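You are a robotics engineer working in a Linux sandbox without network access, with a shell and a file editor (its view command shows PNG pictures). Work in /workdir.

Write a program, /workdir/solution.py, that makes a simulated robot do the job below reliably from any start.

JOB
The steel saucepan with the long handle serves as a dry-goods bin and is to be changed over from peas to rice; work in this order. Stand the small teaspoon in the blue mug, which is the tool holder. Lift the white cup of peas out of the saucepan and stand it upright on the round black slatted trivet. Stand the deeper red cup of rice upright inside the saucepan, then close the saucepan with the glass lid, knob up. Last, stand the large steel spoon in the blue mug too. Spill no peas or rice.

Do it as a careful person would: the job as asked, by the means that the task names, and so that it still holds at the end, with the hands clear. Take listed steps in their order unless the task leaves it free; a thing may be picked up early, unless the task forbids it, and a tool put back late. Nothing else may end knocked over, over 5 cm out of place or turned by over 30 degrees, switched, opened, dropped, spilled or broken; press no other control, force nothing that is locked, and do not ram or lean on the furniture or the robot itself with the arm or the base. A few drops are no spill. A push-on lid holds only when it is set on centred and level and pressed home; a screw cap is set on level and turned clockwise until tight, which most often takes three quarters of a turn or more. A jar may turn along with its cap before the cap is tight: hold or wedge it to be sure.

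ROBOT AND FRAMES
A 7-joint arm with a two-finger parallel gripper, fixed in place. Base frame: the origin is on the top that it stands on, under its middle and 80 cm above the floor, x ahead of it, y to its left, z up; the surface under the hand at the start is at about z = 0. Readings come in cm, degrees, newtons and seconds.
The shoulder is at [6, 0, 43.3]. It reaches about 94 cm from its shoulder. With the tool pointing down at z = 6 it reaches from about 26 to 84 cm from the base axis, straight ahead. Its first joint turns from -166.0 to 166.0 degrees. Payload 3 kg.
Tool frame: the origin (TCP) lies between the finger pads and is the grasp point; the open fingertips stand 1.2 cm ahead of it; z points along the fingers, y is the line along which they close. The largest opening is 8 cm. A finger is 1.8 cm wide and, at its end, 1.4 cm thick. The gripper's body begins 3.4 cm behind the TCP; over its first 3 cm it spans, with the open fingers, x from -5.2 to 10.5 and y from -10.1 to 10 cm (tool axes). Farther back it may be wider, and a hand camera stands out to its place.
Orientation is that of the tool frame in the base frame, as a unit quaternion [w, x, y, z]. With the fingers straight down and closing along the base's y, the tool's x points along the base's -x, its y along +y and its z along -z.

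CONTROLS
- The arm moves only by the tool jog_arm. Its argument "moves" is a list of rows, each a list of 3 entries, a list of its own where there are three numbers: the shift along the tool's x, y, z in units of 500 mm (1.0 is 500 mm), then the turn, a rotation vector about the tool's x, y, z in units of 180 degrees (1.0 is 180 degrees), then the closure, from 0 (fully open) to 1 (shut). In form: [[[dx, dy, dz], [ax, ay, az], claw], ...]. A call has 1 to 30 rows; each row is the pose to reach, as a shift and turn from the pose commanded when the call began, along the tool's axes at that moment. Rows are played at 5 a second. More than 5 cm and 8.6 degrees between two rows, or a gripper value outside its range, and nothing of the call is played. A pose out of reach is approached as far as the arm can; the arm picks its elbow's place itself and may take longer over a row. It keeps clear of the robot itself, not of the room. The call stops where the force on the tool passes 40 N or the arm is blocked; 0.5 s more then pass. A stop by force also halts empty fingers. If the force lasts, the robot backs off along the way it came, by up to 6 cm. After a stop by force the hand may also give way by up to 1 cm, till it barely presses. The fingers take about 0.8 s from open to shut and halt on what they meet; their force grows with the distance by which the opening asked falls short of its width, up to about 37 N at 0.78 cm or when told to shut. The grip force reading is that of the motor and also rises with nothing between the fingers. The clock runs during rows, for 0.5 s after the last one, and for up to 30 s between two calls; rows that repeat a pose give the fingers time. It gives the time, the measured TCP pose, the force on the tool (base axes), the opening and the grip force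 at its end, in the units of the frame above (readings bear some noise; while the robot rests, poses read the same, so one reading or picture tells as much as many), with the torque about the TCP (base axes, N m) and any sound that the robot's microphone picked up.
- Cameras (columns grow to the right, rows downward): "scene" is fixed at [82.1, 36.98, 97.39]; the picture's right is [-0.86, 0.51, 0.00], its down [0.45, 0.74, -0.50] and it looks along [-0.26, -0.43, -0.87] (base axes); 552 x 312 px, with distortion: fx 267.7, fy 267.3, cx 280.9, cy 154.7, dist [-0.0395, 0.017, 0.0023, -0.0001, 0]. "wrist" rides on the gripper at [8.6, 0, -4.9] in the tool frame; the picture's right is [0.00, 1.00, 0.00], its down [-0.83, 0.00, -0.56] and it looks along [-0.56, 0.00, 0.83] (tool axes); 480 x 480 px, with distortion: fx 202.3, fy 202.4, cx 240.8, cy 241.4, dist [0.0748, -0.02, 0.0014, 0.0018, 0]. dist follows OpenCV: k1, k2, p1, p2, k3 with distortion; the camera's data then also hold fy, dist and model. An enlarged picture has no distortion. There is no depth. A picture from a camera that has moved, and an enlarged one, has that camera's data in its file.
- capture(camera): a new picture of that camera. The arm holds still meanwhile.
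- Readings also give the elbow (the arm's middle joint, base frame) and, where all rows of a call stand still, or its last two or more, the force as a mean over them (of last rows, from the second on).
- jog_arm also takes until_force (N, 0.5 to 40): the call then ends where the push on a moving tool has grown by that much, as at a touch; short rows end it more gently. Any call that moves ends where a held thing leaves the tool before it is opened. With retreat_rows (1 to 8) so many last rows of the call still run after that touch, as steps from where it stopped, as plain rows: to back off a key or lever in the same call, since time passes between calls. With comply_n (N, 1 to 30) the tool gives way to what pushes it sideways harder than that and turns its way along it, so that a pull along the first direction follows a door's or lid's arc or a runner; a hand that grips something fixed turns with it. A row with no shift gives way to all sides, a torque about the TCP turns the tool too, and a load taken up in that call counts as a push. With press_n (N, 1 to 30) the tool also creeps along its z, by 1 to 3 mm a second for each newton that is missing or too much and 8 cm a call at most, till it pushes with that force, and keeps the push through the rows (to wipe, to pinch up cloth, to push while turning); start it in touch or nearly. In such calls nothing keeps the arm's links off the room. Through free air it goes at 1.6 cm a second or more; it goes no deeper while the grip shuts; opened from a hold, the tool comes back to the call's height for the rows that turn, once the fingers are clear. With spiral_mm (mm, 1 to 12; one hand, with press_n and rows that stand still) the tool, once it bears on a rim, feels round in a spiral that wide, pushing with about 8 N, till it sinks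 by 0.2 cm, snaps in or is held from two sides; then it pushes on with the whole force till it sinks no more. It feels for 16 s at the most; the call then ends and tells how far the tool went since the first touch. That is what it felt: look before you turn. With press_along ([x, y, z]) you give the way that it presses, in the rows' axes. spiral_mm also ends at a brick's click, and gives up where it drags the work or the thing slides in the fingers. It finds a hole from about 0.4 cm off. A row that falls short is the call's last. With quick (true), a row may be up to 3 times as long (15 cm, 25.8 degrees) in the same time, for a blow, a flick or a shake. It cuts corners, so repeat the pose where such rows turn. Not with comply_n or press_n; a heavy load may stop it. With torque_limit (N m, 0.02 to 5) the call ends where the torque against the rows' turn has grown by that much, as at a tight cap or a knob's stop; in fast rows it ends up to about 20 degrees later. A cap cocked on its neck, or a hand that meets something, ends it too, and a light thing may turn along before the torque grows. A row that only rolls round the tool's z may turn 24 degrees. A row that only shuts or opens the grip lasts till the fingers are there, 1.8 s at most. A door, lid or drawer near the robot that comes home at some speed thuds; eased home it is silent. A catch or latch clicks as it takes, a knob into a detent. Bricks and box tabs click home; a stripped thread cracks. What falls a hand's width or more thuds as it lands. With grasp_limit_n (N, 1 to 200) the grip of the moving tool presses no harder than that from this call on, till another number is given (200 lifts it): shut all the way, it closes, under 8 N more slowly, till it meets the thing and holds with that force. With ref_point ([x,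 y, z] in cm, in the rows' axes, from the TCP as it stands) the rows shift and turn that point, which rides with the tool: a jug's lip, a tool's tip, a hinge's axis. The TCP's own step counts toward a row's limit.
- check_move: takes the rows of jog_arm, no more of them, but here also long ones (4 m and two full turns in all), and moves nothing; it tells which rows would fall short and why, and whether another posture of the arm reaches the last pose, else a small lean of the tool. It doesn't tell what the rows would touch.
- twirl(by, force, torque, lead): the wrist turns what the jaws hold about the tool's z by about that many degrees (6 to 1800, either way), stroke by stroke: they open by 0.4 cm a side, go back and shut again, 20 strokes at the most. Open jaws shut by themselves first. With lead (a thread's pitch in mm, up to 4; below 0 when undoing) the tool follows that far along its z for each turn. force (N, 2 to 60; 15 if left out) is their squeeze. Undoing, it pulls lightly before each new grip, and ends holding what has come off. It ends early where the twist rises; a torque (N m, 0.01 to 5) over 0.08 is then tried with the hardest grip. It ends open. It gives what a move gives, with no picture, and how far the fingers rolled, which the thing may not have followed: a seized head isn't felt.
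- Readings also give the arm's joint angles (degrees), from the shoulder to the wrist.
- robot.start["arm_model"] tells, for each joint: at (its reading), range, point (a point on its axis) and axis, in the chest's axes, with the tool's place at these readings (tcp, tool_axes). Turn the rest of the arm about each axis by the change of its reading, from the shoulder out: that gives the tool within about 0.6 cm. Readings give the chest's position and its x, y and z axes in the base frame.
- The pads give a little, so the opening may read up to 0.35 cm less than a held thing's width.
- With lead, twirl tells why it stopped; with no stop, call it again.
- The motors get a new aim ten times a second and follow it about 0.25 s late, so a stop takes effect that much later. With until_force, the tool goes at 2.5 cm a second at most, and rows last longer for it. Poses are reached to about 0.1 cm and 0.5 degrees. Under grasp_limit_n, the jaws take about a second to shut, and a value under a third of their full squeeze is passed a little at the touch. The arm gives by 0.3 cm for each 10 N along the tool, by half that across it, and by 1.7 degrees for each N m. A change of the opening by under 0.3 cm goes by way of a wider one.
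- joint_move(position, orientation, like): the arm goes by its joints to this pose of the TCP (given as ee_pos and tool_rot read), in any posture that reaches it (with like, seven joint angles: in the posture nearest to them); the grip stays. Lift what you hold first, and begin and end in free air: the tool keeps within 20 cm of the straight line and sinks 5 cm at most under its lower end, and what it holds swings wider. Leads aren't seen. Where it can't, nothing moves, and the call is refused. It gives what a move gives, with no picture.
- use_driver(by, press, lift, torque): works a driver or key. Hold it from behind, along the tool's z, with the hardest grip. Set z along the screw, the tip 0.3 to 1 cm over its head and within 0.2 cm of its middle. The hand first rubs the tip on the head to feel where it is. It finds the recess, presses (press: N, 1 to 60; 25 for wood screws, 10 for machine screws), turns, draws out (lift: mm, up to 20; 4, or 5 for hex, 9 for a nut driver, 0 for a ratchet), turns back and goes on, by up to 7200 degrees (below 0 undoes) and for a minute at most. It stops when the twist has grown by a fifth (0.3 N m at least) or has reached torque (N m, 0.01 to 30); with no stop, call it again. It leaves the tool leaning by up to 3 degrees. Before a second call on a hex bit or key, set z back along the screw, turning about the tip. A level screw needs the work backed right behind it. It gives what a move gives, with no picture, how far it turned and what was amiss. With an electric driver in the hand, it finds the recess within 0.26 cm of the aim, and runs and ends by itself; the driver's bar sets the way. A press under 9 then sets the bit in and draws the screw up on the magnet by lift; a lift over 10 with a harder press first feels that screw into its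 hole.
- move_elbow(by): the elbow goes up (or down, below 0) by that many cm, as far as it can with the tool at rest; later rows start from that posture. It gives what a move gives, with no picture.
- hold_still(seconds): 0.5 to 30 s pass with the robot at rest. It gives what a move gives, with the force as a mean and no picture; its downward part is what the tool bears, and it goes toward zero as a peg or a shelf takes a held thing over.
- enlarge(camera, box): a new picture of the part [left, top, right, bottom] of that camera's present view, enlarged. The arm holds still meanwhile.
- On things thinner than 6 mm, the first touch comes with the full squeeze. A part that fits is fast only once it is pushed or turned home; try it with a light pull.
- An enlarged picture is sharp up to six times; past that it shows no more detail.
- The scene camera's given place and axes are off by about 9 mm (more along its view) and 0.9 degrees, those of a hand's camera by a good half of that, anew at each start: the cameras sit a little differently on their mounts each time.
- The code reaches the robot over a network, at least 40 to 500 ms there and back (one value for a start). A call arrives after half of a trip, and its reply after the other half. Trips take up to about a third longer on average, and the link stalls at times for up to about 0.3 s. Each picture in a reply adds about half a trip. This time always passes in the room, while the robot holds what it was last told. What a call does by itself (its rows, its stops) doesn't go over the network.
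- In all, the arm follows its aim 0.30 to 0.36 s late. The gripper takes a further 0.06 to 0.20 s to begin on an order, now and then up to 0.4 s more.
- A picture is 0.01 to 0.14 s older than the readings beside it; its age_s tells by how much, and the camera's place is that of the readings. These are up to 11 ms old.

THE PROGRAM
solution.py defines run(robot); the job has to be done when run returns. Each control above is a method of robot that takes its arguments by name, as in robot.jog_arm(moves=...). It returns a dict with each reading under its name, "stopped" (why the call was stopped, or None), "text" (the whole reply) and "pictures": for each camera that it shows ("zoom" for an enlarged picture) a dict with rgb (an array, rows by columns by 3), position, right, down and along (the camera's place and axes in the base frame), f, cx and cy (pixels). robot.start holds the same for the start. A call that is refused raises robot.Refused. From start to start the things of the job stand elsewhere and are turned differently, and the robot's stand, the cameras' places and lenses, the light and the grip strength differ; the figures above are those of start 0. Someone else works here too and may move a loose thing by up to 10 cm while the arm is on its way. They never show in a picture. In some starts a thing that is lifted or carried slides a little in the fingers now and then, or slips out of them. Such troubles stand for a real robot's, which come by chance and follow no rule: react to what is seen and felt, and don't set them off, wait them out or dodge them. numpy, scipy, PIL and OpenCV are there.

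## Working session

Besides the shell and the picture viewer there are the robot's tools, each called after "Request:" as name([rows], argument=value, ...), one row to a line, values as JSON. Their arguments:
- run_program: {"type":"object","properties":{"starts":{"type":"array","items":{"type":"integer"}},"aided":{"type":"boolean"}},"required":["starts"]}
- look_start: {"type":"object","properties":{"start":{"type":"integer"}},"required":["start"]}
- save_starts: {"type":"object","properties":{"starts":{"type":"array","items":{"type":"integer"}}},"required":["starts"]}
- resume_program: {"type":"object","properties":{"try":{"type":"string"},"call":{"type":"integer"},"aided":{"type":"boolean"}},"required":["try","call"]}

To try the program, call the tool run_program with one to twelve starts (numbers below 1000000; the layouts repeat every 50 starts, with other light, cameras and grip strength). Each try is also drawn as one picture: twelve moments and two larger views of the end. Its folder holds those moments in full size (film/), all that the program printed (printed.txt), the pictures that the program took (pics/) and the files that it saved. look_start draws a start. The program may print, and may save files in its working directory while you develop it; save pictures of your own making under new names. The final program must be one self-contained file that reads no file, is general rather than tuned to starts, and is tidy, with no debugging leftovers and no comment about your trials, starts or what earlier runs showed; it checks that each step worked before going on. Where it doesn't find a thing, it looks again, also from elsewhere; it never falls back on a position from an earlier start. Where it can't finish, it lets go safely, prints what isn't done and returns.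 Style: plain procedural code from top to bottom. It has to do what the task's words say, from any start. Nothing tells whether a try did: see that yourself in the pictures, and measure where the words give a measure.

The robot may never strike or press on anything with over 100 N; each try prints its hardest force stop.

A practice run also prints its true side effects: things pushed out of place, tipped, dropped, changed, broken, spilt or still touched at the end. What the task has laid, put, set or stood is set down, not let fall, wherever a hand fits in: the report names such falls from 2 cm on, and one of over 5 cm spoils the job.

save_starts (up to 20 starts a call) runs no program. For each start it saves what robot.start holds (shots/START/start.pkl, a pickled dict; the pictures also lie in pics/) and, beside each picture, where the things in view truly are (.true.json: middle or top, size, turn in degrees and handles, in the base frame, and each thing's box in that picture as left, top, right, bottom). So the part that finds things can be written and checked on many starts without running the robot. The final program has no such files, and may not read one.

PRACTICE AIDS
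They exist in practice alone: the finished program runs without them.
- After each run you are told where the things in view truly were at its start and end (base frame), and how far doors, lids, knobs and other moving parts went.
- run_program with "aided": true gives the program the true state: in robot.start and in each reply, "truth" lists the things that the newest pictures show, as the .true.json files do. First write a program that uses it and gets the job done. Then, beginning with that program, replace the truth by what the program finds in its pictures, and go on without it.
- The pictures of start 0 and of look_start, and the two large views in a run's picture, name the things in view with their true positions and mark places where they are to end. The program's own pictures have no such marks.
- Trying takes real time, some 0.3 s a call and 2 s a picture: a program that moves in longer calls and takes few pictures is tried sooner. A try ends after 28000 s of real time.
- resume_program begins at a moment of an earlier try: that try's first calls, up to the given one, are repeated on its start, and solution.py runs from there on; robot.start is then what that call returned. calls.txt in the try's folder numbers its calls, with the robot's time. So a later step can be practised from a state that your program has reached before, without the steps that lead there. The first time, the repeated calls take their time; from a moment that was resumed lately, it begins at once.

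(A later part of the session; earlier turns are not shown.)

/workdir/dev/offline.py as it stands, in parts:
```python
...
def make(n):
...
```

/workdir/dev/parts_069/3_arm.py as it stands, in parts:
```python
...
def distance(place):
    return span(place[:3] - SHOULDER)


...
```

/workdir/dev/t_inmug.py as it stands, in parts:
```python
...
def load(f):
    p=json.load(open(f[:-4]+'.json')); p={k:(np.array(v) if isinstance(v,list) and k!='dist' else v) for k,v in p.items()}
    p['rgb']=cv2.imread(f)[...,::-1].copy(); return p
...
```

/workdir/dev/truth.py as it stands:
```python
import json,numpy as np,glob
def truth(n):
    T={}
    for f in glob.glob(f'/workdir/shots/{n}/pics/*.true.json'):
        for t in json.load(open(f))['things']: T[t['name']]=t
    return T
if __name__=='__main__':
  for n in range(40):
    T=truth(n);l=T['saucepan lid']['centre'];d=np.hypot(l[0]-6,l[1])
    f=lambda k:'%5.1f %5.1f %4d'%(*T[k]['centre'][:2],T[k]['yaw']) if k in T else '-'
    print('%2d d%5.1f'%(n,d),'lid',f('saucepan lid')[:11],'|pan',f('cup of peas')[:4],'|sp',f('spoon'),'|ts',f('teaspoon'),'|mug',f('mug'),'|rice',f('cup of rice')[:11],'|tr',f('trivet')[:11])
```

Request:
run_program(starts=[3,22,15,12,7,31,2,38], aided=true)

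```text
start 3: the program ran to its end; ended at 305 s after 290 calls; force stops 0; side effects: none; picture: runs/069_start3/film.png
truly, at the start (base frame, cm): teaspoon middle [74.0, 3.0, 0.7], turned 180.0 degrees; mug middle [80.0, -22.8, 4.8], turned -90.0 degrees; cup of peas middle [62.0, -19.0, 4.3], turned 180.0 degrees; trivet middle [25.9, 2.2, 0.9], turned -112.0 degrees; cup of rice middle [44.2, -11.2, 4.3], turned 85.0 degrees; saucepan middle [62.0, -27.3, 4.9], turned -90.0 degrees; saucepan lid middle [96.3, 1.9, 2.9], turned -113.0 degrees; spoon middle [61.3, 2.1, 0.9], turned -75.0 degrees
truly, at the end (base frame, cm): mug middle [80.0, -22.8, 4.8], turned -90.0 degrees; cup of peas middle [62.1, -18.9, 4.3], turned 180.0 degrees; trivet middle [25.9, 2.2, 0.9], turned -112.0 degrees; cup of rice middle [44.2, -11.2, 4.3], turned 85.0 degrees; saucepan middle [62.0, -27.2, 4.9], turned -90.0 degrees; saucepan lid middle [96.3, 1.9, 2.9], turned -113.0 degrees; spoon middle [61.3, 2.1, 0.9], turned -75.0 degrees; mortar middle [80.0, -38.0, 4.3], turned 180.0 degrees; garlic bulb middle [93.0, -21.0, 4.4], turned -160.0 degrees; steel bowl middle [70.0, -52.0, 4.3], turned 180.0 degrees; left burner knob middle [20.0, -18.9, 5.1], turned to 0.0 degrees (shut 0.0, open 160.0); carrot middle [103.0, -31.0, 3.4], turned -172.0 degrees
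truly, parts that move: left pot cupboard door turns from 0 (shut) to 108 (open) degrees: 0 at the start, 0 to 0 on the way, 0 at the end; right pot cupboard door turns from 0 (shut) to 108 (open) degrees: 0 at the start, 0 to 0 on the way, 0 at the end; left burner knob turns from 0 (shut) to 160 (open) degrees: 0 at the start, 0 to 0 on the way, 0 at the end
Trouble: the arm was held up (out of reach).
Trouble: the hand finds no way to the trivet.
Trouble: the arm was held up (out of reach).
Trouble: the hand finds no way to the trivet.
Trouble: the arm was held up (out of reach).
Trouble: the hand finds no way to the trivet.
Trouble: the arm was held up (out of reach).
Trouble: the hand finds no way to the trivet.
Trouble: the arm was held up (out of reach).
Trouble: the hand finds no way to the trivet.
Trouble: the arm was held up (out of reach).
Trouble: the hand finds no way to the trivet.
Trouble: the arm was held up (out of reach).
Trouble: the hand finds no way to the trivet.
Not done: pea cup onto the trivet, rice cup into the saucepan, lid onto the saucepan, large spoon into the mug.

start 22: the program ran to its end; ended at 417 s after 317 calls; force stops 0; side effects: none; picture: runs/069_start22/film.png
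truly, at the start (base frame, cm): teaspoon middle [65.3, 9.7, 0.7], turned -142.0 degrees; mug middle [80.0, -22.8, 4.8], turned -90.0 degrees; cup of peas middle [62.0, -19.0, 4.3], turned 180.0 degrees; trivet middle [24.9, 5.4, 0.9], turned 11.0 degrees; cup of rice middle [46.0, -26.0, 4.3], turned 162.0 degrees; saucepan middle [62.0, -27.3, 4.9], turned -90.0 degrees; saucepan lid middle [107.6, 1.8, 2.9], turned 1.0 degrees; spoon middle [82.4, -4.4, 0.9], turned 163.0 degrees
truly, at the end (base frame, cm): teaspoon middle [78.6, -18.7, 7.4], turned -61.0 degrees; mug middle [80.0, -22.8, 4.8], turned -90.0 degrees; cup of peas middle [61.9, -19.0, 4.3], turned 180.0 degrees; trivet middle [24.9, 5.4, 0.9], turned 11.0 degrees; cup of rice middle [46.0, -26.0, 4.3], turned 162.0 degrees; saucepan middle [62.0, -27.3, 4.9], turned -90.0 degrees; saucepan lid middle [107.6, 1.8, 2.9], turned 1.0 degrees; spoon middle [82.4, -4.4, 0.9], turned 163.0 degrees; mortar middle [80.0, -38.0, 4.3], turned 180.0 degrees; garlic bulb middle [93.0, -21.0, 4.4], turned -160.0 degrees; steel bowl middle [70.0, -52.0, 4.3], turned 180.0 degrees; left burner knob middle [20.0, -18.9, 5.1], turned to 0.0 degrees (shut 0.0, open 160.0)
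truly, parts that move: left burner knob turns from 0 (shut) to 160 (open) degrees: 0 at the start, 0 to 0 on the way, 0 at the end
Trouble: the arm was held up (out of reach).
Trouble: the hand finds no way to the trivet.
Trouble: the arm was held up (out of reach).
Trouble: the hand finds no way to the trivet.
Trouble: the arm was held up (out of reach).
Trouble: the hand finds no way to the trivet.
Trouble: the arm was held up (out of reach).
Trouble: the hand finds no way to the trivet.
Trouble: the arm was held up (out of reach).
Trouble: the hand finds no way to the trivet.
Trouble: the arm was held up (out of reach).
Trouble: the hand finds no way to the trivet.
Trouble: the arm was held up (out of reach).
Trouble: the hand finds no way to the trivet.
Not done: pea cup onto the trivet, rice cup into the saucepan, lid onto the saucepan, large spoon into the mug.

start 15: the program ran to its end; ended at 445 s after 251 calls; force stops 0; side effects: none; picture: runs/069_start15/film.png
truly, at the start (base frame, cm): teaspoon middle [54.9, 0.2, 0.7], turned -4.0 degrees; mug middle [64.0, -19.5, 4.8], turned 83.0 degrees; cup of peas middle [47.0, -19.0, 4.3], turned 180.0 degrees; trivet middle [26.8, 6.0, 0.9], turned 91.0 degrees; cup of rice middle [29.4, -23.8, 4.3], turned -30.0 degrees; saucepan middle [47.0, -27.3, 4.9], turned -90.0 degrees; saucepan lid middle [85.4, 3.1, 2.9], turned -76.0 degrees; spoon middle [56.6, 9.0, 0.9], turned -7.0 degrees
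truly, at the end (base frame, cm): teaspoon middle [62.1, -19.3, 7.3], turned -51.0 degrees; mug middle [64.0, -19.5, 4.8], turned 83.0 degrees; cup of peas middle [26.8, 6.1, 5.6], turned 149.0 degrees; trivet middle [26.8, 6.0, 0.9], turned 91.0 degrees; cup of rice middle [46.8, -19.2, 4.8], turned -14.0 degrees; saucepan middle [47.0, -27.3, 4.9], turned -90.0 degrees; saucepan lid middle [47.0, -19.0, 12.0], turned -89.0 degrees; spoon middle [61.2, -20.3, 9.0], turned -22.0 degrees; mortar middle [65.0, -38.0, 4.3], turned 180.0 degrees; garlic bulb middle [78.0, -21.0, 4.4], turned -160.0 degrees; carrot middle [88.0, -31.0, 3.4], turned -172.0 degrees; wooden board middle [88.0, -25.0, 0.9], turned -178.0 degrees; peeled quail egg middle [78.8, -43.3, 1.7], turned 0.0 degrees; steel bowl middle [55.0, -52.0, 4.3], turned 180.0 degrees; peeled quail egg middle [78.8, -46.7, 1.7], turned -17.0 degrees; peeled quail egg middle [83.2, -43.3, 1.7], turned -162.0 degrees
truly, parts that move: left burner knob turns from 0 (shut) to 160 (open) degrees: 0 at the start, 0 to 0 on the way, 0 at the end
Trouble: the teaspoon has moved.
Trouble: the fingers have lost the lid.
Trouble: the fingers have lost the lid.

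start 12: the program ran to its end; ended at 1737 s after 764 calls; force stops 0; side effects: none; picture: runs/069_start12/film.png
truly, at the start (base frame, cm): teaspoon middle [53.7, 58.0, 0.7], turned -135.0 degrees; mug middle [76.2, 44.0, 4.8], turned -45.0 degrees; cup of peas middle [60.8, 34.0, 4.3], turned -135.0 degrees; trivet middle [15.7, 22.9, 0.9], turned -101.0 degrees; cup of rice middle [50.1, 19.8, 4.3], turned -26.0 degrees; saucepan middle [66.7, 28.1, 4.9], turned -45.0 degrees; saucepan lid middle [74.2, 80.5, 2.9], turned 43.0 degrees; spoon middle [57.5, 50.4, 0.9], turned 43.0 degrees; quail egg middle [51.2, -9.1, 18.5], turned 14.0 degrees; quail egg middle [48.1, -9.6, 18.1], turned 13.0 degrees; aluminium pot middle [47.0, -11.7, 18.4], turned -135.0 degrees; quail egg middle [51.4, -13.4, 20.0], turned 70.0 degrees; quail egg middle [50.0, -11.8, 17.5], turned -105.0 degrees; quail egg middle [53.0, -12.0, 18.0], turned -6.0 degrees; quail egg middle [46.9, -12.4, 17.7], turned 74.0 degrees; quail egg middle [48.9, -14.1, 19.0], turned -66.0 degrees
truly, at the end (base frame, cm): teaspoon middle [72.7, 43.6, 7.4], turned 32.0 degrees; mug middle [76.2, 44.0, 4.8], turned -45.0 degrees; cup of peas middle [18.4, 25.8, 5.6], turned -136.0 degrees; trivet middle [15.7, 22.9, 0.9], turned -101.0 degrees; cup of rice middle [60.7, 33.8, 4.8], turned -28.0 degrees; saucepan middle [66.7, 28.1, 4.9], turned -45.0 degrees; saucepan lid middle [60.7, 33.8, 12.0], turned 45.0 degrees; spoon middle [72.8, 44.0, 9.6], turned 32.0 degrees; garlic bulb middle [84.1, 54.5, 4.4], turned -115.0 degrees; mortar middle [87.0, 33.3, 4.3], turned -135.0 degrees; carrot middle [98.3, 54.5, 3.4], turned -127.0 degrees; wooden board middle [94.0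, 58.7, 0.9], turned -133.0 degrees; peeled quail egg middle [100.5, 39.3, 1.7], turned 45.0 degrees; steel bowl middle [89.8, 16.3, 4.3], turned -135.0 degrees; peeled quail egg middle [102.9, 36.9, 1.7], turned 28.0 degrees; peeled quail egg middle [103.6, 42.4, 1.7], turned -117.0 degrees
truly, parts that move: left burner knob turns from 0 (shut) to 160 (open) degrees: 0 at the start, 0 to 0 on the way, 0 at the end; right pot cupboard door turns from 0 (shut) to 108 (open) degrees: 0 at the start, 0 to 0 on the way, 0 at the end; left pot cupboard door turns from 0 (shut) to 108 (open) degrees: 0 at the start, 0 to 0 on the way, 0 at the end; top counter unit drawer slides from 0 (shut) to 475 (open) mm: 0 at the start, 0 to 0 on the way, 0 at the end
Trouble: the fingers have lost the teaspoon.
Trouble: the fingers have lost the teaspoon.
Trouble: the hand finds no way to the teaspoon.
Trouble: the fingers have lost the lid.

start 7: the program ran to its end; ended at 968 s after 430 calls; force stops 0; side effects: none; picture: runs/069_start7/film.png
truly, at the start (base frame, cm): teaspoon middle [70.3, 9.3, 0.7], turned -149.0 degrees; mug middle [77.5, -21.0, 4.8], turned -103.0 degrees; cup of peas middle [62.0, -19.0, 4.3], turned 180.0 degrees; trivet middle [27.1, 7.4, 0.9], turned -179.0 degrees; cup of rice middle [45.2, -20.5, 4.3], turned 5.0 degrees; saucepan middle [62.0, -27.3, 4.9], turned -90.0 degrees; saucepan lid middle [102.5, 0.3, 2.9], turned -13.0 degrees; spoon middle [64.7, -0.1, 0.9], turned 180.0 degrees; quail egg middle [24.7, -42.7, 18.5], turned -31.0 degrees; quail egg middle [22.2, -40.8, 18.1], turned -32.0 degrees; quail egg middle [23.9, -46.0, 18.0], turned -51.0 degrees; quail egg middle [21.8, -45.9, 20.0], turned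 25.0 degrees; aluminium pot middle [20.0, -41.5, 18.4], turned 180.0 degrees; quail egg middle [22.0, -43.7, 17.5], turned -151.0 degrees; quail egg middle [19.6, -44.6, 19.0], turned -111.0 degrees; quail egg middle [21.7, -47.9, 18.0], turned -132.0 degrees
truly, at the end (base frame, cm): teaspoon middle [76.6, -16.8, 7.4], turned -60.0 degrees; mug middle [77.5, -21.0, 4.8], turned -103.0 degrees; cup of peas middle [27.2, 7.4, 5.6], turned -17.0 degrees; trivet middle [27.1, 7.4, 0.9], turned -179.0 degrees; cup of rice middle [61.9, -19.0, 4.8], turned 19.0 degrees; saucepan middle [62.0, -27.3, 4.9], turned -90.0 degrees; saucepan lid middle [62.2, -19.1, 12.0], turned -33.0 degrees; spoon middle [75.7, -18.3, 8.5], turned -18.0 degrees; garlic bulb middle [93.0, -21.0, 4.4], turned -160.0 degrees; mortar middle [80.0, -38.0, 4.3], turned 180.0 degrees; carrot middle [103.0, -31.0, 3.4], turned -172.0 degrees; wooden board middle [103.0, -25.0, 0.9], turned -178.0 degrees; peeled quail egg middle [93.8, -43.3, 1.7], turned 0.0 degrees; steel bowl middle [70.0, -52.0, 4.3], turned 180.0 degrees; peeled quail egg middle [93.8, -46.8, 1.7], turned -17.0 degrees; peeled quail egg middle [98.2, -43.3, 1.7], turned -162.0 degrees
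truly, parts that move: right pot cupboard door turns from 0 (shut) to 108 (open) degrees: 0 at the start, 0 to 0 on the way, 0 at the end; left burner knob turns from 0 (shut) to 160 (open) degrees: 0 at the start, 0 to 0 on the way, 0 at the end; top counter unit drawer slides from 0 (shut) to 475 (open) mm: 0 at the start, 0 to 0 on the way, 0 at the end; left pot cupboard door turns from 0 (shut) to 108 (open) degrees: 0 at the start, 0 to 0 on the way, 0 at the end

start 31: the program ran to its end; ended at 1374 s after 651 calls; force stops 0; side effects: none; picture: runs/069_start31/film.png
truly, at the start (base frame, cm): teaspoon middle [79.0, 3.0, 0.7], turned 180.0 degrees; mug middle [85.0, -22.8, 4.8], turned -90.0 degrees; cup of peas middle [67.0, -19.0, 4.3], turned 180.0 degrees; trivet middle [33.0, 1.5, 0.9], turned -75.0 degrees; cup of rice middle [49.4, -16.9, 4.3], turned 85.0 degrees; saucepan middle [67.0, -27.4, 4.9], turned -90.0 degrees; saucepan lid middle [113.5, 4.3, 2.9], turned -136.0 degrees; spoon middle [68.1, -3.6, 0.9], turned 7.0 degrees; quail egg middle [29.7, -42.7, 18.5], turned -31.0 degrees; quail egg middle [26.8, -45.9, 20.0], turned 25.0 degrees; quail egg middle [28.9, -46.0, 18.0], turned -51.0 degrees; quail egg middle [27.2, -40.8, 18.1], turned -32.0 degrees; quail egg middle [24.6, -44.6, 19.0], turned -111.0 degrees; quail egg middle [22.8, -46.3, 20.3], turned -171.0 degrees; quail egg middle [27.0, -43.7, 17.5], turned -151.0 degrees; aluminium pot middle [25.0, -41.5, 18.4], turned 180.0 degrees
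truly, at the end (base frame, cm): teaspoon middle [82.3, -20.4, 7.4], turned -16.0 degrees; mug middle [85.0, -22.8, 4.8], turned -90.0 degrees; cup of peas middle [33.2, 1.7, 5.6], turned 179.0 degrees; trivet middle [33.0, 1.5, 0.9], turned -75.0 degrees; cup of rice middle [66.8, -19.1, 4.8], turned 83.0 degrees; saucepan middle [67.0, -27.4, 4.9], turned -90.0 degrees; saucepan lid middle [66.8, -19.0, 12.0], turned -111.0 degrees; spoon middle [82.8, -19.9, 9.5], turned -14.0 degrees; garlic bulb middle [98.0, -21.0, 4.4], turned -160.0 degrees; mortar middle [85.0, -38.0, 4.3], turned 180.0 degrees; carrot middle [108.0, -31.0, 3.4], turned -172.0 degrees; wooden board middle [108.0, -25.0, 0.9], turned -178.0 degrees; peeled quail egg middle [98.8, -43.3, 1.7], turned 0.0 degrees; steel bowl middle [75.0, -52.0, 4.3], turned 180.0 degrees; peeled quail egg middle [98.8, -46.8, 1.7], turned -17.0 degrees; peeled quail egg middle [103.2, -43.3, 1.7], turned -162.0 degrees
truly, parts that move: left burner knob turns from 0 (shut) to 160 (open) degrees: 0 at the start, 0 to 0 on the way, 0 at the end; left pot cupboard door turns from 0 (shut) to 108 (open) degrees: 0 at the start, 0 to 0 on the way, 0 at the end; right pot cupboard door turns from 0 (shut) to 108 (open) degrees: 0 at the start, 0 to 0 on the way, 0 at the end; top counter unit drawer slides from 0 (shut) to 475 (open) mm: 0 at the start, 0 to 0 on the way, 0 at the end
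Trouble: the fingers get no hold on the teaspoon.
Trouble: the fingers have lost the large spoon.

start 2: the program ran to its end; ended at 430 s after 215 calls; force stops 1, the hardest at 40 N; side effects: none; picture: runs/069_start2/film.png
truly, at the start (base frame, cm): teaspoon middle [85.3, 1.9, 0.7], turned 6.0 degrees; mug middle [92.5, -19.9, 4.8], turned -86.0 degrees; cup of peas middle [77.0, -19.0, 4.3], turned 180.0 degrees; trivet middle [45.6, 5.2, 0.9], turned 26.0 degrees; cup of rice middle [60.0, -20.8, 4.3], turned -166.0 degrees; saucepan middle [77.0, -27.4, 4.9], turned -90.0 degrees; saucepan lid middle [119.1, -0.5, 2.9], turned 90.0 degrees; spoon middle [80.0, -6.5, 0.9], turned 2.0 degrees
truly, at the end (base frame, cm): teaspoon middle [89.7, -17.7, 7.4], turned -12.0 degrees; mug middle [92.5, -19.9, 4.8], turned -86.0 degrees; cup of peas middle [45.6, 5.2, 5.6], turned -150.0 degrees; trivet middle [45.6, 5.2, 0.9], turned 26.0 degrees; cup of rice middle [76.9, -19.1, 4.8], turned -169.0 degrees; saucepan middle [77.0, -27.4, 4.9], turned -90.0 degrees; saucepan lid middle [119.1, -0.5, 2.9], turned 90.0 degrees; spoon middle [80.0, -6.5, 0.9], turned 2.0 degrees; left burner knob middle [35.0, -19.0, 5.1], turned to 0.0 degrees (shut 0.0, open 160.0)
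truly, parts that move: left burner knob turns from 0 (shut) to 160 (open) degrees: 0 at the start, 0 to 0 on the way, 0 at the end; right pot cupboard door turns from 0 (shut) to 108 (open) degrees: 0 at the start, 0 to 0 on the way, 0 at the end; top counter unit drawer slides from 0 (shut) to 475 (open) mm: 0 at the start, 0 to 0 on the way, 0 at the end; second counter unit drawer slides from 0 (shut) to 475 (open) mm: 0 at the start, 0 to 0 on the way, 0 at the end
Trouble: the fingers get no hold on the teaspoon.
Trouble: the lid is not to be seen.
Trouble: the lid is not to be seen.
Trouble: the lid is not to be seen.
Trouble: the lid is not to be seen.
Trouble: the lid is not to be seen.
Trouble: the lid is not to be seen.
Trouble: the lid is not to be seen.
Trouble: the lid is not to be seen.
Trouble: the lid is not to be seen.
Trouble: the lid is not to be seen.
Trouble: the lid is not to be seen.
Trouble: the lid is not to be seen.
Trouble: the lid is not to be seen.
Trouble: the lid is not to be seen.
Not done: lid onto the saucepan, large spoon into the mug.

start 38: the program ran to its end; ended at 379 s after 208 calls; force stops 0; side effects: none; picture: runs/069_start38/film.png
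truly, at the start (base frame, cm): teaspoon middle [73.0, 7.2, 0.7], turned 98.0 degrees; mug middle [73.6, -21.5, 4.8], turned -3.0 degrees; cup of peas middle [57.0, -19.0, 4.3], turned 180.0 degrees; trivet middle [26.4, -5.1, 0.9], turned 142.0 degrees; cup of rice middle [39.3, -29.9, 4.3], turned 70.0 degrees; saucepan middle [57.0, -27.3, 4.9], turned -90.0 degrees; saucepan lid middle [93.8, 5.0, 2.9], turned -142.0 degrees; spoon middle [54.5, 7.7, 0.9], turned 25.0 degrees; quail egg middle [19.7, -42.7, 18.5], turned -31.0 degrees; quail egg middle [16.8, -45.9, 20.0], turned 25.0 degrees; aluminium pot middle [15.0, -41.5, 18.4], turned -180.0 degrees; quail egg middle [14.6, -44.5, 19.0], turned -111.0 degrees; quail egg middle [12.9, -46.3, 20.3], turned -171.0 degrees; quail egg middle [12.1, -44.4, 18.3], turned 93.0 degrees; skimmer middle [6.3, -38.5, 24.2], turned 149.0 degrees; pan support middle [13.7, -41.5, 11.0], turned 180.0 degrees
truly, at the end (base frame, cm): teaspoon middle [69.3, -20.5, 7.4], turned -18.0 degrees; mug middle [73.6, -21.5, 4.8], turned -3.0 degrees; cup of peas middle [26.6, -5.1, 5.6], turned -30.0 degrees; trivet middle [26.4, -5.1, 0.9], turned 142.0 degrees; cup of rice middle [57.1, -18.9, 4.8], turned 102.0 degrees; saucepan middle [57.0, -27.3, 4.9], turned -90.0 degrees; saucepan lid middle [56.7, -18.9, 12.0], turned -160.0 degrees; spoon middle [69.4, -20.6, 9.6], turned -18.0 degrees; mortar middle [75.0, -38.0, 4.3], turned 180.0 degrees; garlic bulb middle [88.0, -21.0, 4.4], turned -160.0 degrees; carrot middle [98.0, -31.0, 3.4], turned -172.0 degrees; steel bowl middle [65.0, -52.0, 4.3], turned 180.0 degrees; wooden board middle [98.0, -25.0, 0.9], turned -178.0 degrees; peeled quail egg middle [88.8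, -43.3, 1.7], turned 0.0 degrees; peeled quail egg middle [88.8, -46.7, 1.7], turned -17.0 degrees; peeled quail egg middle [93.2, -43.3, 1.7], turned -162.0 degrees
truly, parts that move: left pot cupboard door turns from 0 (shut) to 108 (open) degrees: 0 at the start, 0 to 0 on the way, 0 at the end; right pot cupboard door turns from 0 (shut) to 108 (open) degrees: 0 at the start, 0 to 0 on the way, 0 at the end; left burner knob turns from 0 (shut) to 160 (open) degrees: 0 at the start, 0 to 0 on the way, 0 at the end; top counter unit drawer slides from 0 (shut) to 475 (open) mm: 0 at the start, 0 to 0 on the way, 0 at the end
```

```bash
cd /workdir; grep -n "plan_cup_pinch" runs/069_start3/log.txt | head -2; awk '/plan_cup_pinch/{f=1} f' runs/069_start3/log.txt | cut -c1-260 | head -50
```

```text
65:   * plan_cup_pinch [[62.0, -14.4, 7.4, 180.0, 0.0, 8.0]] 1.2s
70:   * plan_cup_pinch [[61.9, -14.6, 7.4, 180.0, 0.0, 8.0]] 0.3s
   * plan_cup_pinch [[62.0, -14.4, 7.4, 180.0, 0.0, 8.0]] 1.2s
54 travel<line_up  [61.99, -14.42, 17.44] F [-0.5, 0.0, 0.0] w 8.01     
55 move_elbow
56 capture
   * search ('pea cup', [61.94, -19.09, 0.5, 0.0], 0.74) 0.0s
   * plan_cup_pinch [[61.9, -14.6, 7.4, 180.0, 0.0, 8.0]] 0.3s
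58 travel<line_up  [61.93, -14.58, 17.41] F [0.9, -0.3, 0.7] w 8.01     
59 take<move_cup {'grasp_limit_n': 200} [62.01, -14.64, 17.41] F [1.1, 0.1, 0.3] w 2.17     
60 lower<take {'until_force': 5} [61.86, -14.7, 7.38] F [0.2, -0.2, 0.6] w 2.15     
61 capture
   * search ('pea cup', [61.61, -19.36, 0.5, 0.0], 0.41) 0.0s
62 grip<take {'grasp_limit_n': 200} [61.86, -14.69, 7.38] F [0.1, 0.7, -0.1] w 0.31     
63 take<move_cup  [61.9, -14.57, 9.37] F [0.9, 0.3, -1.5] w 0.31 f29.7     cupofpeas([62.0,-19.0,6.3],179.0,0)
   * plan_set_down [[29.2, 5.5, 8.7, 135.0, 0.0, 8.0]] 0.4s
65 travel<line_up  [50.87, -7.75, 19.74] F [-0.5, -0.8, -1.7] w 0.31 f29.9     cupofpeas([49.9,-12.1,16.6],165.0,1)
66 travel<line_up  [31.13, 4.12, 19.73] F [-0.2, 0.4, -1.6] w 0.31  J[61, -23, -65, 174, -53, 35, -90]    cupofpeas([28.2,0.8,16.6],137.0,0)
67 travel<line_up  [31.15, 4.11, 19.74] F [-0.6, 0.2, -1.8] w 0.31  J[61, -23, -65, 174, -53, 34, -90]  OOR 
68 back_off  [31.2, 4.15, 25.78] F [-1.0, -0.6, -1.5] w 0.31 f29.3     cupofpeas([28.3,0.8,22.7],137.0,0)
69 check ['plan_set_down'] would fall short: row 2, 3, 4 (row 2: the arm would meet the robot's body; short by 1.1 cm and 1.0 degrees; another posture of the arm reaches the last pose)
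70 check ['plan_set_down'] would fall short: row 3, 4 (row 3: the arm would meet the robot's body; short by 11.8 cm and 0.0 degrees; another posture of the arm reaches the last pose)
71 check ['plan_set_down'] would fall short: row 4, 5 (row 4: the arm would meet the robot's body; short by 10.2 cm and 0.0 degrees; another posture of the arm reaches the last pose)
72 check ['plan_set_down'] would fall short: row 2, 3, 4 (row 2: the arm would meet the robot's body; short by 2.4 cm and 8.0 degrees; another posture of the arm reaches the last pose)
73 check ['plan_set_down'] would fall short: row 4, 5 (row 4: the arm would meet the robot's body; short by 10.6 cm and 0.0 degrees; another posture of the arm reaches the last pose)
74 check ['plan_set_down'] would fall short: row 5, 6 (row 5: the arm would meet the robot's body; short by 11.7 cm and 0.0 degrees; another posture of the arm reaches the last pose)
75 check ['plan_set_down'] would fall short: row 2, 3, 4 (row 2: the arm would meet the robot's body; short by 3.7 cm and 21.0 degrees; another posture of the arm reaches the last pose)
76 check ['plan_set_down'] would fall short: row 4, 5, 6 (row 4: the arm would meet the robot's body; short by 0.9 cm and 16.0 degrees; another posture of the arm reaches the last pose)
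77 check ['plan_set_down'] would fall short: row 4, 5, 6, 7 (row 4: the arm would meet the robot's body; short by 1.0 cm and 17.0 degrees; another posture of the arm reaches the last pose)
78 check ['plan_set_down'] would fall short: row 2, 3, 4, 5 (row 2: the arm would meet the robot's body; short by 2.0 cm and 14.0 degrees; another posture of the arm reaches the last pose)
79 check ['plan_set_down'] would fall short: row 3, 4, 5, 6, 7 (row 3: the arm would meet the robot's body; short by 0.5 cm and 9.0 degrees; another posture of the arm reaches the last pose)
80 check ['plan_set_down'] would fall short: row 2, 3, 4, 5 (row 2: the arm would meet the robot's body; short by 2.6 cm and 21.0 degrees; another posture of the arm reaches the last pose)
81 check ['plan_set_down'] would fall short: row 3, 4, 5, 6, 7, 8 (row 3: the arm would meet the robot's body; short by 0.5 cm and 8.0 degrees; another posture of the arm reaches the last pose)
82 check ['plan_set_down'] would fall short: row 3, 4, 5, 6, 7, 8 (row 3: the arm would meet the robot's body; short by 1.2 cm and 19.0 degrees; no clear posture reaches the last pose from here; it
83 check ['plan_set_down'] would fall short: row 2, 3, 4, 5, 6 (row 2: the arm would meet the robot's body; short by 1.8 cm and 16.0 degrees; another posture of the arm reaches the last pose)
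84 check ['plan_set_down'] would fall short: row 3, 4, 5, 6, 7, 8, 9 (row 3: the arm would meet the robot's body; short by 1.0 cm and 17.0 degrees; no clear posture reaches the last pose from here;
85 check ['plan_set_down'] would fall short: row 3, 4, 5, 6, 7, 8, 9 (row 3: the arm would meet the robot's body; short by 1.3 cm and 24.0 degrees; no clear posture reaches the last pose from here;
86 check ['plan_set_down'] would fall short: row 3, 4, 5, 6, 7, 8, 9, 10 (row 3: the arm would meet the robot's body; short by 1.1 cm and 20.0 degrees; no clear posture reaches the last pose from h
87 check ['plan_set_down'] would fall short: row 3, 4, 5, 6, 7, 8, 9, 10 (row 3: the arm would meet the robot's body; short by 1.3 cm and 25.0 degrees; no clear posture reaches the last pose from h
88 check ['plan_set_down'] would fall short: row 3, 4, 5, 6, 7, 8, 9, 10, 11 (row 3: the arm would meet the robot's body; short by 1.0 cm and 21.0 degrees; no clear posture reaches the last pose fr
89 check ['plan_set_down'] would fall short: row 3, 4, 5, 6, 7, 8, 9, 10, 11 (row 3: the arm would meet the robot's body; short by 1.0 cm and 20.0 degrees; no clear posture reaches the last pose fr
   * plan_set_down None 7.9s
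91 travel<look_around_for  [38.25, -0.48, 41.0] F [0.3, -0.5, -1.9] w 0.31 f29.9 J[55, -53, -46, 152, -39, 82, -105]    cupofpeas([35.5,-3.9,37.9],140.0,0)
92 travel<look_around_for  [41.14, -2.43, 40.83] F [0.5, -0.5, -1.5] w 0.31 f29.9 J[58, -50, -51, 148, -42, 81, -108]    cupofpeas([38.5,-6.0,37.8],141.0,0)
93 move_elbow
94 capture
   * search ('trivet', [26.09, 2.23, 0.0, 0.0], 0.44) 0.1s
   * plan_set_down [[29.2, 5.5, 8.7, 135.0, 0.0, 8.0]] 0.5s
96 travel<line_up  [29.15, 5.46, 32.66] F [1.1, -0.1, -1.5] w 0.29      cupofpeas([26.1,2.3,29.5],135.0,1)
97 travel<line_up  [29.34, 5.57, 26.93] F [-0.5, 0.4, -0.8] w 0.3  J[65, -63, -64, 174, -60, 73, -77]  OOR  cupofpeas([26.3,2.4,23.8],135.0,0)
98 back_off  [29.31, 5.57, 32.89] F [0.2, 0.4, -1.5] w 0.3      cupofpeas([26.3,2.4,29.8],135.0,0)
99 check ['plan_set_down'] would fall short: row 3, 4 (row 3: the arm would meet the robot's body; short by 13.8 cm and 0.0 degrees; another posture of the arm reaches the last pose)
```

```bash
cd /workdir; awk '/plan_cup_pinch/{f=1} f' runs/069_start22/log.txt | cut -c1-260 | head -30; grep -n -B3 -A3 -i "force" runs/069_start2/log.txt | grep -v until_force | cut -c1-240 | head -20
```

```text
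   * plan_cup_pinch [[62.0, -14.4, 7.4, 179.8, 0.0, 8.0]] 0.2s
74 travel<line_up  [61.46, -13.69, 42.0] F [-0.5, 0.8, -1.5] w 7.97     
75 travel<line_up  [61.94, -14.37, 17.45] F [0.4, 0.2, -0.3] w 7.97     
76 move_elbow
77 capture
   * search ('pea cup', [61.85, -19.06, 0.5, 0.0], 0.78) 0.0s
   * plan_cup_pinch [[61.9, -14.6, 7.4, 179.8, 0.0, 8.0]] 0.4s
79 travel<line_up  [61.94, -14.57, 17.36] F [0.2, -1.0, -0.3] w 7.97     
80 take<move_cup {'grasp_limit_n': 200} [61.79, -14.59, 17.35] F [0.6, -0.1, 0.3] w 2.17     
81 lower<take {'until_force': 5} [61.83, -14.73, 7.45] F [-0.1, -0.1, 0.4] w 2.17     
82 capture
   * search ('pea cup', [61.82, -19.18, 0.5, 0.0], 0.34) 0.0s
83 grip<take {'grasp_limit_n': 200} [61.83, -14.72, 7.46] F [1.2, 0.8, -0.4] w 0.3 f29.5     cupofpeas([62.0,-19.2,4.3],180.0,0)
84 take<move_cup  [61.87, -14.67, 9.5] F [0.8, -0.3, -1.0] w 0.3      cupofpeas([62.0,-19.1,6.3],180.0,0)
   * plan_set_down [[28.1, 8.7, 8.7, 134.8, 0.0, 8.0]] 0.5s
86 travel<line_up  [51.53, -7.45, 19.71] F [0.0, 0.3, -1.4] w 0.3      cupofpeas([50.6,-11.8,16.5],166.0,0)
87 travel<line_up  [32.89, 5.45, 19.67] F [0.3, -1.0, -2.2] w 0.3 f29.8     cupofpeas([30.2,1.9,16.5],141.0,1)
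88 travel<line_up  [30.57, 6.99, 19.71] F [0.9, 0.4, -1.7] w 0.3 f29.9 J[67, -23, -65, 174, -52, 34, -85]  OOR  cupofpeas([27.7,3.6,16.5],138.0,0)
89 back_off  [30.64, 6.9, 25.75] F [0.7, -0.6, -1.2] w 0.3 f29.7     cupofpeas([27.8,3.5,22.5],138.0,1)
90 check ['plan_set_down'] would fall short: row 2, 3, 4 (row 2: the arm would meet the robot's body; short by 1.2 cm and 1.0 degrees; another posture of the arm reaches the last pose)
91 check ['plan_set_down'] would fall short: row 3, 4 (row 3: the arm would meet the robot's body; short by 12.2 cm and 1.0 degrees; another posture of the arm reaches the last pose)
92 check ['plan_set_down'] would fall short: row 4, 5 (row 4: the arm would meet the robot's body; short by 11.8 cm and 0.0 degrees; another posture of the arm reaches the last pose)
93 check ['plan_set_down'] would fall short: row 2, 3, 4 (row 2: the arm would meet the robot's body; short by 2.7 cm and 7.0 degrees; another posture of the arm reaches the last pose)
94 check ['plan_set_down'] would fall short: row 3, 4, 5 (row 3: the arm would meet the robot's body; short by 0.2 cm and 5.0 degrees; another posture of the arm reaches the last pose)
95 check ['plan_set_down'] would fall short: row 2, 3, 4 (row 2: the arm would meet the robot's body; short by 4.1 cm and 20.0 degrees; another posture of the arm reaches the last pose)
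96 check ['plan_set_down'] would fall short: row 4, 5, 6 (row 4: the arm would meet the robot's body; short by 0.9 cm and 19.0 degrees; another posture of the arm reaches the last pose)
97 check ['plan_set_down'] would fall short: row 3, 4, 5, 6 (row 3: the arm would meet the robot's body; short by 0.6 cm and 12.0 degrees; another posture of the arm reaches the last pose)
98 check ['plan_set_down'] would fall short: row 2, 3, 4, 5 (row 2: the arm would meet the robot's body; short by 2.1 cm and 13.0 degrees; another posture of the arm reaches the last pose)
99 check ['plan_set_down'] would fall short: row 3, 4, 5, 6, 7 (row 3: the arm would meet the robot's body; short by 0.5 cm and 9.0 degrees; another posture of the arm reaches the last pose)
100 check ['plan_set_down'] would fall short: row 2, 3, 4, 5 (row 2: the arm would meet the robot's body; short by 2.7 cm and 20.0 degrees; another posture of the arm reaches the last pose)
30-   * plan_pinch [[81.6, 1.5, 1.2, 5.7, 0.0, 0.0]] 1.3s
31-24 travel<line_up  [81.55, 1.5, 11.19] F [0.6, 0.4, -0.6] w 8.0     
32-25 take_spoon<stand_spoon {'grasp_limit_n': 200} [81.62, 1.49, 11.21] F [-0.2, 0.2, 0.2] w 0.0     
34-27 capture
35-   * search ('teaspoon', [93.64, 11.52, 0.0, 191.8], 0.22) 1.2s
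37-29 pinch_lightly<take_spoon  [81.51, 1.47, 2.44] F [0.2, -0.4, -0.2] w 0.0     
38-30 pinch_lightly<take_spoon  [81.51, 1.46, 2.44] F [0.7, -0.1, -0.1] w 2.11     
40-32 pinch_lightly<take_spoon  [81.62, 1.5, 1.2] F [-0.2, 0.0, -0.6] w 0.86 f1.7    
41-33 pinch_lightly<take_spoon  [81.62, 1.5, 1.2] F [0.5, 0.1, 0.1] w 1.83     
42-34 pinch_lightly<take_spoon  [81.62, 1.5, 1.2] F [0.5, 0.3, 0.7] w 0.9     
--
74-   * plan_pinch [[81.6, 1.5, 1.2, 5.3, 0.0, 0.0]] 1.1s
75-65 travel<line_up  [81.55, 1.5, 11.23] F [0.3, 0.2, -0.2] w 8.0     
76-66 take_spoon<stand_spoon {'grasp_limit_n': 200} [81.64, 1.57, 11.21] F [-0.4, 0.8, 0.3] w 0.0     
78-68 capture
79-   * search ('teaspoon', [95.64, 11.57, 0.0, 195.56], 0.25) 1.1s
81-70 pinch_lightly<take_spoon  [81.63, 1.52, 2.45] F [-0.5, -0.1, 0.0] w 0.0     
82-71 pinch_lightly<take_spoon  [81.64, 1.52, 2.45] F [0.5, -0.6, 0.8] w 2.09     
84:73 pinch_lightly<take_spoon  [81.6, 1.55, 1.25] F [0.9, 0.7, -0.3] w 1.66   stopped in row 1: the force on the tool passed its limit at 40 N (the readings are from after the stop); the commanded pose is now the measured one   teaspoon([8
85-74 pinch_lightly<take_spoon  [81.6, 1.54, 1.24] F [0.9, 0.6, 0.6] w 1.84      teaspoon([85.3,1.9,0.7],5.0,0)
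```

```bash
cd /workdir; ls -d runs/*_start3 runs/*_start22; for r in runs/055_start3 runs/056_start22; do awk '/plan_set_down/{f=1} f' $r/log.txt | cut -c1-220 | head -14; done; python3 - <<'EOF'
import json
for l in open('runs/069_start3/joints.txt'):
    r=json.loads(l)
    if 50<r[0]<100: print(r[0],r[1],r[2],r[4],r[5])
EOF
```

```text
runs/027_start22
runs/038_start3
runs/039_start3
runs/045_start22
runs/055_start3
runs/056_start22
runs/069_start22
runs/069_start3
   * plan_set_down [[29.3, 5.4, 8.7, 135.0, 0.0, 8.0]] 0.6s
66 travel<line_up  [29.04, 5.28, 13.55] F [0.5, 0.4, -1.3] w 0.29 f29.5 J[-58, -52, 110, 169, 91, 49, -172]    cupofpeas([25.9,2.2,10.4],135.0,0)
67 move_elbow
68 capture
   * search ('trivet', [25.89, 2.21, 0.0, 0.0], 0.48) 0.0s
   * plan_set_down [[29.1, 5.4, 8.7, 135.0, 0.0, 8.0]] 0.3s
70 travel<line_up  [29.13, 5.44, 13.68] F [0.1, -0.4, -1.4] w 0.29  J[-91, -15, 128, 172, 60, 13, -158]    cupofpeas([26.0,2.3,10.6],135.0,0)
71 lower<set_down {'until_force': 5} [29.2, 5.4, 10.23] F [-0.1, -0.4, -1.3] w 0.29      cupofpeas([26.1,2.3,7.1],135.0,0)
72 capture
   * search ('trivet', [25.84, 2.19, 0.0, 0.0], 0.48) 0.1s
73 touch<set_down {'until_force': 4} [29.22, 5.31, 8.74] F [-0.4, -0.1, -1.1] w 0.29 f29.9  stopped in row 12: the force on the tool changed by as much as was asked; the commanded pose now lies on the row's line, as far 
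74 release<set_down {'grasp_limit_n': 200} [29.23, 5.32, 8.71] F [0.4, -0.9, -0.2] w 1.99     
75 withdraw<set_down  [29.18, 5.33, 12.7] F [0.2, -0.2, 0.0] w 1.99     
76 withdraw<set_down  [29.13, 5.42, 20.51] F [-0.3, 0.3, 0.1] w 7.97     
   * plan_set_down [[28.1, 8.7, 8.7, 134.9, 0.0, 8.0]] 0.7s
69 travel<line_up  [28.19, 8.71, 13.88] F [-1.0, -0.1, -1.7] w 0.29  J[-53, -46, 109, 169, 87, 45, -164]    cupofpeas([25.1,5.5,10.9],135.0,0)
70 move_elbow
71 capture
   * search ('trivet', [24.97, 5.41, 0.0, 0.0], 0.51) 0.0s
   * plan_set_down [[28.1, 8.6, 8.7, 134.9, 0.0, 8.0]] 0.6s
73 travel<line_up  [28.16, 8.66, 13.69] F [-0.1, 0.1, -1.3] w 0.29  J[-89, -13, 131, 173, 55, 11, -147]    cupofpeas([25.1,5.5,10.7],135.0,0)
74 lower<set_down {'until_force': 5} [28.13, 8.66, 10.13] F [0.6, 0.1, -1.4] w 0.29 f29.9     cupofpeas([25.1,5.5,7.2],135.0,0)
75 capture
   * search ('trivet', [24.95, 5.44, 0.0, 0.0], 0.45) 0.1s
76 touch<set_down {'until_force': 4} [28.17, 8.58, 8.56] F [0.4, 0.1, -1.9] w 0.29   stopped in row 13: the force on the tool changed by as much as was asked; the commanded pose now lies on the row's line, as far along a
77 release<set_down {'grasp_limit_n': 200} [28.18, 8.56, 8.53] F [0.4, -0.2, -0.6] w 1.98     
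78 withdraw<set_down  [28.13, 8.52, 12.62] F [0.1, 0.5, -0.5] w 1.98     
79 withdraw<set_down  [28.28, 8.47, 19.6] F [-0.9, 0.8, -0.2] w 7.97    OOR 
51 withdraw<stand_spoon [74.4, -19.42, 23.52] [-15.2, 37.2, -0.7, 115.0, -0.1, -13.2, -179.4] [31.17, -6.78, 63.54]
54 travel<line_up [61.99, -14.42, 17.44] [-6.7, 28.6, -6.8, 121.9, -9.8, 28.2, -184.2] [28.06, -3.59, 67.35]
55 travel<line_up [62.01, -14.41, 17.43] [-6.7, 28.7, -6.7, 121.9, -9.8, 28.2, -184.2] [28.06, -3.59, 67.35]
58 travel<line_up [61.93, -14.58, 17.41] [-6.8, 28.6, -6.8, 122.0, -9.7, 28.2, -183.9] [28.06, -3.59, 67.35]
59 take<move_cup [62.01, -14.64, 17.41] [-7.0, 28.7, -6.7, 121.8, -9.8, 28.2, -184.4] [28.14, -3.83, 67.0]
60 lower<take [61.86, -14.7, 7.38] [-6.9, 42.8, -7.0, 117.2, -9.6, 18.9, -182.6] [33.34, -4.18, 60.7]
62 grip<take [61.86, -14.69, 7.38] [-6.9, 42.8, -7.0, 117.2, -9.6, 18.9, -182.6] [33.34, -4.18, 60.7]
63 take<move_cup [61.9, -14.57, 9.37] [-7.2, 39.8, -6.6, 118.5, -9.9, 20.6, -182.7] [32.28, -4.48, 62.22]
65 travel<line_up [50.87, -7.75, 19.74] [1.8, 11.8, -10.6, 145.1, -13.9, 24.5, -160.9] [20.1, -1.0, 72.75]
66 travel<line_up [31.13, 4.12, 19.73] [61.0, -23.1, -65.1, 173.7, -52.8, 34.6, -90.2] [8.13, -11.75, 73.6]
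67 travel<line_up [31.15, 4.11, 19.74] [60.8, -23.0, -65.0, 173.8, -52.8, 34.5, -90.1] [7.95, -11.76, 73.77]
68 back_off [31.2, 4.15, 25.78] [54.1, -43.9, -55.5, 173.3, -50.2, 56.2, -91.0] [0.58, -19.12, 69.36]
91 travel<look_around_for [38.25, -0.48, 41.0] [55.3, -53.4, -46.2, 152.3, -38.9, 82.1, -105.2] [-1.47, -21.73, 66.59]
92 travel<look_around_for [41.14, -2.43, 40.83] [57.6, -50.1, -51.0, 148.3, -41.5, 80.7, -108.5] [0.35, -20.94, 67.19]
93 travel<look_around_for [41.12, -2.41, 40.81] [22.0, -32.9, -21.4, 150.9, -19.1, 66.9, -128.6] [-2.77, -6.95, 74.12]
96 travel<line_up [29.15, 5.46, 32.66] [42.4, -54.4, -31.7, 173.6, -30.6, 67.6, -96.1] [-7.06, -17.73, 67.31]
97 travel<line_up [29.34, 5.57, 26.93] [64.6, -62.7, -64.3, 173.8, -59.8, 73.4, -77.2] [1.6, -26.9, 60.66]
98 back_off [29.31, 5.57, 32.89] [64.0, -69.7, -52.7, 170.3, -48.8, 83.7, -79.2] [-0.33, -27.82, 59.07]
```

```bash
cd /workdir; python3 - <<'EOF'
import pickle,numpy as np
s=pickle.load(open('shots/3/start.pkl','rb'))
m=s['arm_model']
print(m)
EOF
cat > /tmp/tr.py <<'EOF'
import sys; sys.path.insert(0,'/workdir/dev')
from offline import *
print(sorted((round(float(distance(make(n).spots['trivet'])),1),n) for n in range(40)))
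print(sorted((round(float(distance(make(n).spots['rice cup'])),1),n) for n in range(40)))
EOF
python3 /tmp/tr.py; ls dev
```

```text
{'at': [8.74, -26.29, 0.72, 149.96, 0.38, 56.33, 9.2], 'range': [[-164.0, 164.0], [-99.0, 99.0], [-164.0, 164.0], [6.0, 174.0], [-164.0, 164.0], [-33.0, 179.0], [-209.0, 119.0]], 'point': [[6.0, 0.0, 0.0], [6.0, 0.0, 0.0], [-7.83, -2.13, 28.34], [-0.54, -0.9, 31.99], [35.52, 4.98, 17.56], [35.52, 4.98, 17.56], [44.2, 6.38, 6.86]], 'axis': [[0.0, 0.0, 1.0], [-0.152, 0.9884, 0.0], [-0.4377, -0.0673, 0.8966], [-0.1631, 0.9866, -0.0056], [0.8216, 0.1327, -0.5545], [-0.1595, 0.9872, 0.0], [0.0, 0.0, -1.0]], 'slides': [False, False, False, False, False, False, False], 'tcp': [44.2, 6.38, -3.14], 'tool_axes': [[-1.0, 0.0005, 0.0], [0.0005, 1.0, 0.0], [0.0, 0.0, -1.0]]}
[(18.8, 24), (19.7, 22), (19.9, 30), (20.0, 3), (20.2, 26), (20.4, 13), (20.4, 17), (20.5, 39), (20.7, 6), (20.8, 10), (20.9, 36), (21.0, 38), (21.4, 34), (21.4, 35), (21.6, 15), (22.4, 7), (22.5, 1), (23.0, 0), (23.6, 8), (23.9, 18), (24.1, 23), (24.2, 11), (24.9, 12), (24.9, 33), (25.5, 19), (26.3, 20), (26.9, 29), (27.0, 31), (27.6, 4), (28.8, 5), (29.1, 21), (30.3, 32), (32.8, 27), (33.2, 25), (34.1, 9), (34.2, 14), (35.7, 16), (37.5, 28), (39.9, 2), (44.7, 37)]
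[(28.2, 11), (29.8, 30), (33.4, 15), (34.9, 17), (35.1, 10), (37.3, 23), (37.3, 29), (37.8, 25), (38.0, 9), (38.0, 21), (38.1, 32), (39.6, 24), (39.8, 3), (39.9, 6), (40.6, 26), (40.6, 35), (41.4, 34), (42.1, 33), (43.7, 16), (44.1, 8), (44.2, 7), (44.2, 20), (44.4, 39), (44.8, 38), (46.2, 1), (46.6, 31), (46.8, 4), (46.8, 18), (47.7, 22), (48.3, 12), (49.0, 13), (49.3, 0), (49.3, 19), (50.2, 36), (50.7, 5), (56.5, 37), (57.8, 14), (57.9, 2), (57.9, 27), (63.1, 28)]
a.png
around.sh
b.png
base.py
build.sh
cal.py
data.py
drags.py
ed.py
fk.py
fuzz.py
hinges.py
lib.py
log.py
m0.png
m1.png
mont.py
mounts0.pkl
mounts1.pkl
offline.py
old_walk_bowl.py
old_walk_onefinger.py
parts
parts_041
parts_048
parts_050
parts_056
parts_058
parts_062
parts_067
parts_069
pic.py
plot.py
q.sh
see.py
slips.sh
t_elbow.py
t_face.py
t_grip.py
t_hinge.py
t_inmug.py
t_inmug2.py
t_lever.py
t_lid.py
t_moved.py
t_moved2.py
t_pivot.py
t_plans.py
t_seat.py
t_see.py
t_spat.py
t_stage.py
t_strokes.py
t_tight.py
t_tip.py
t_walk.py
tight.py
tile.py
truth.py
util.py
v.sh
w.sh
```

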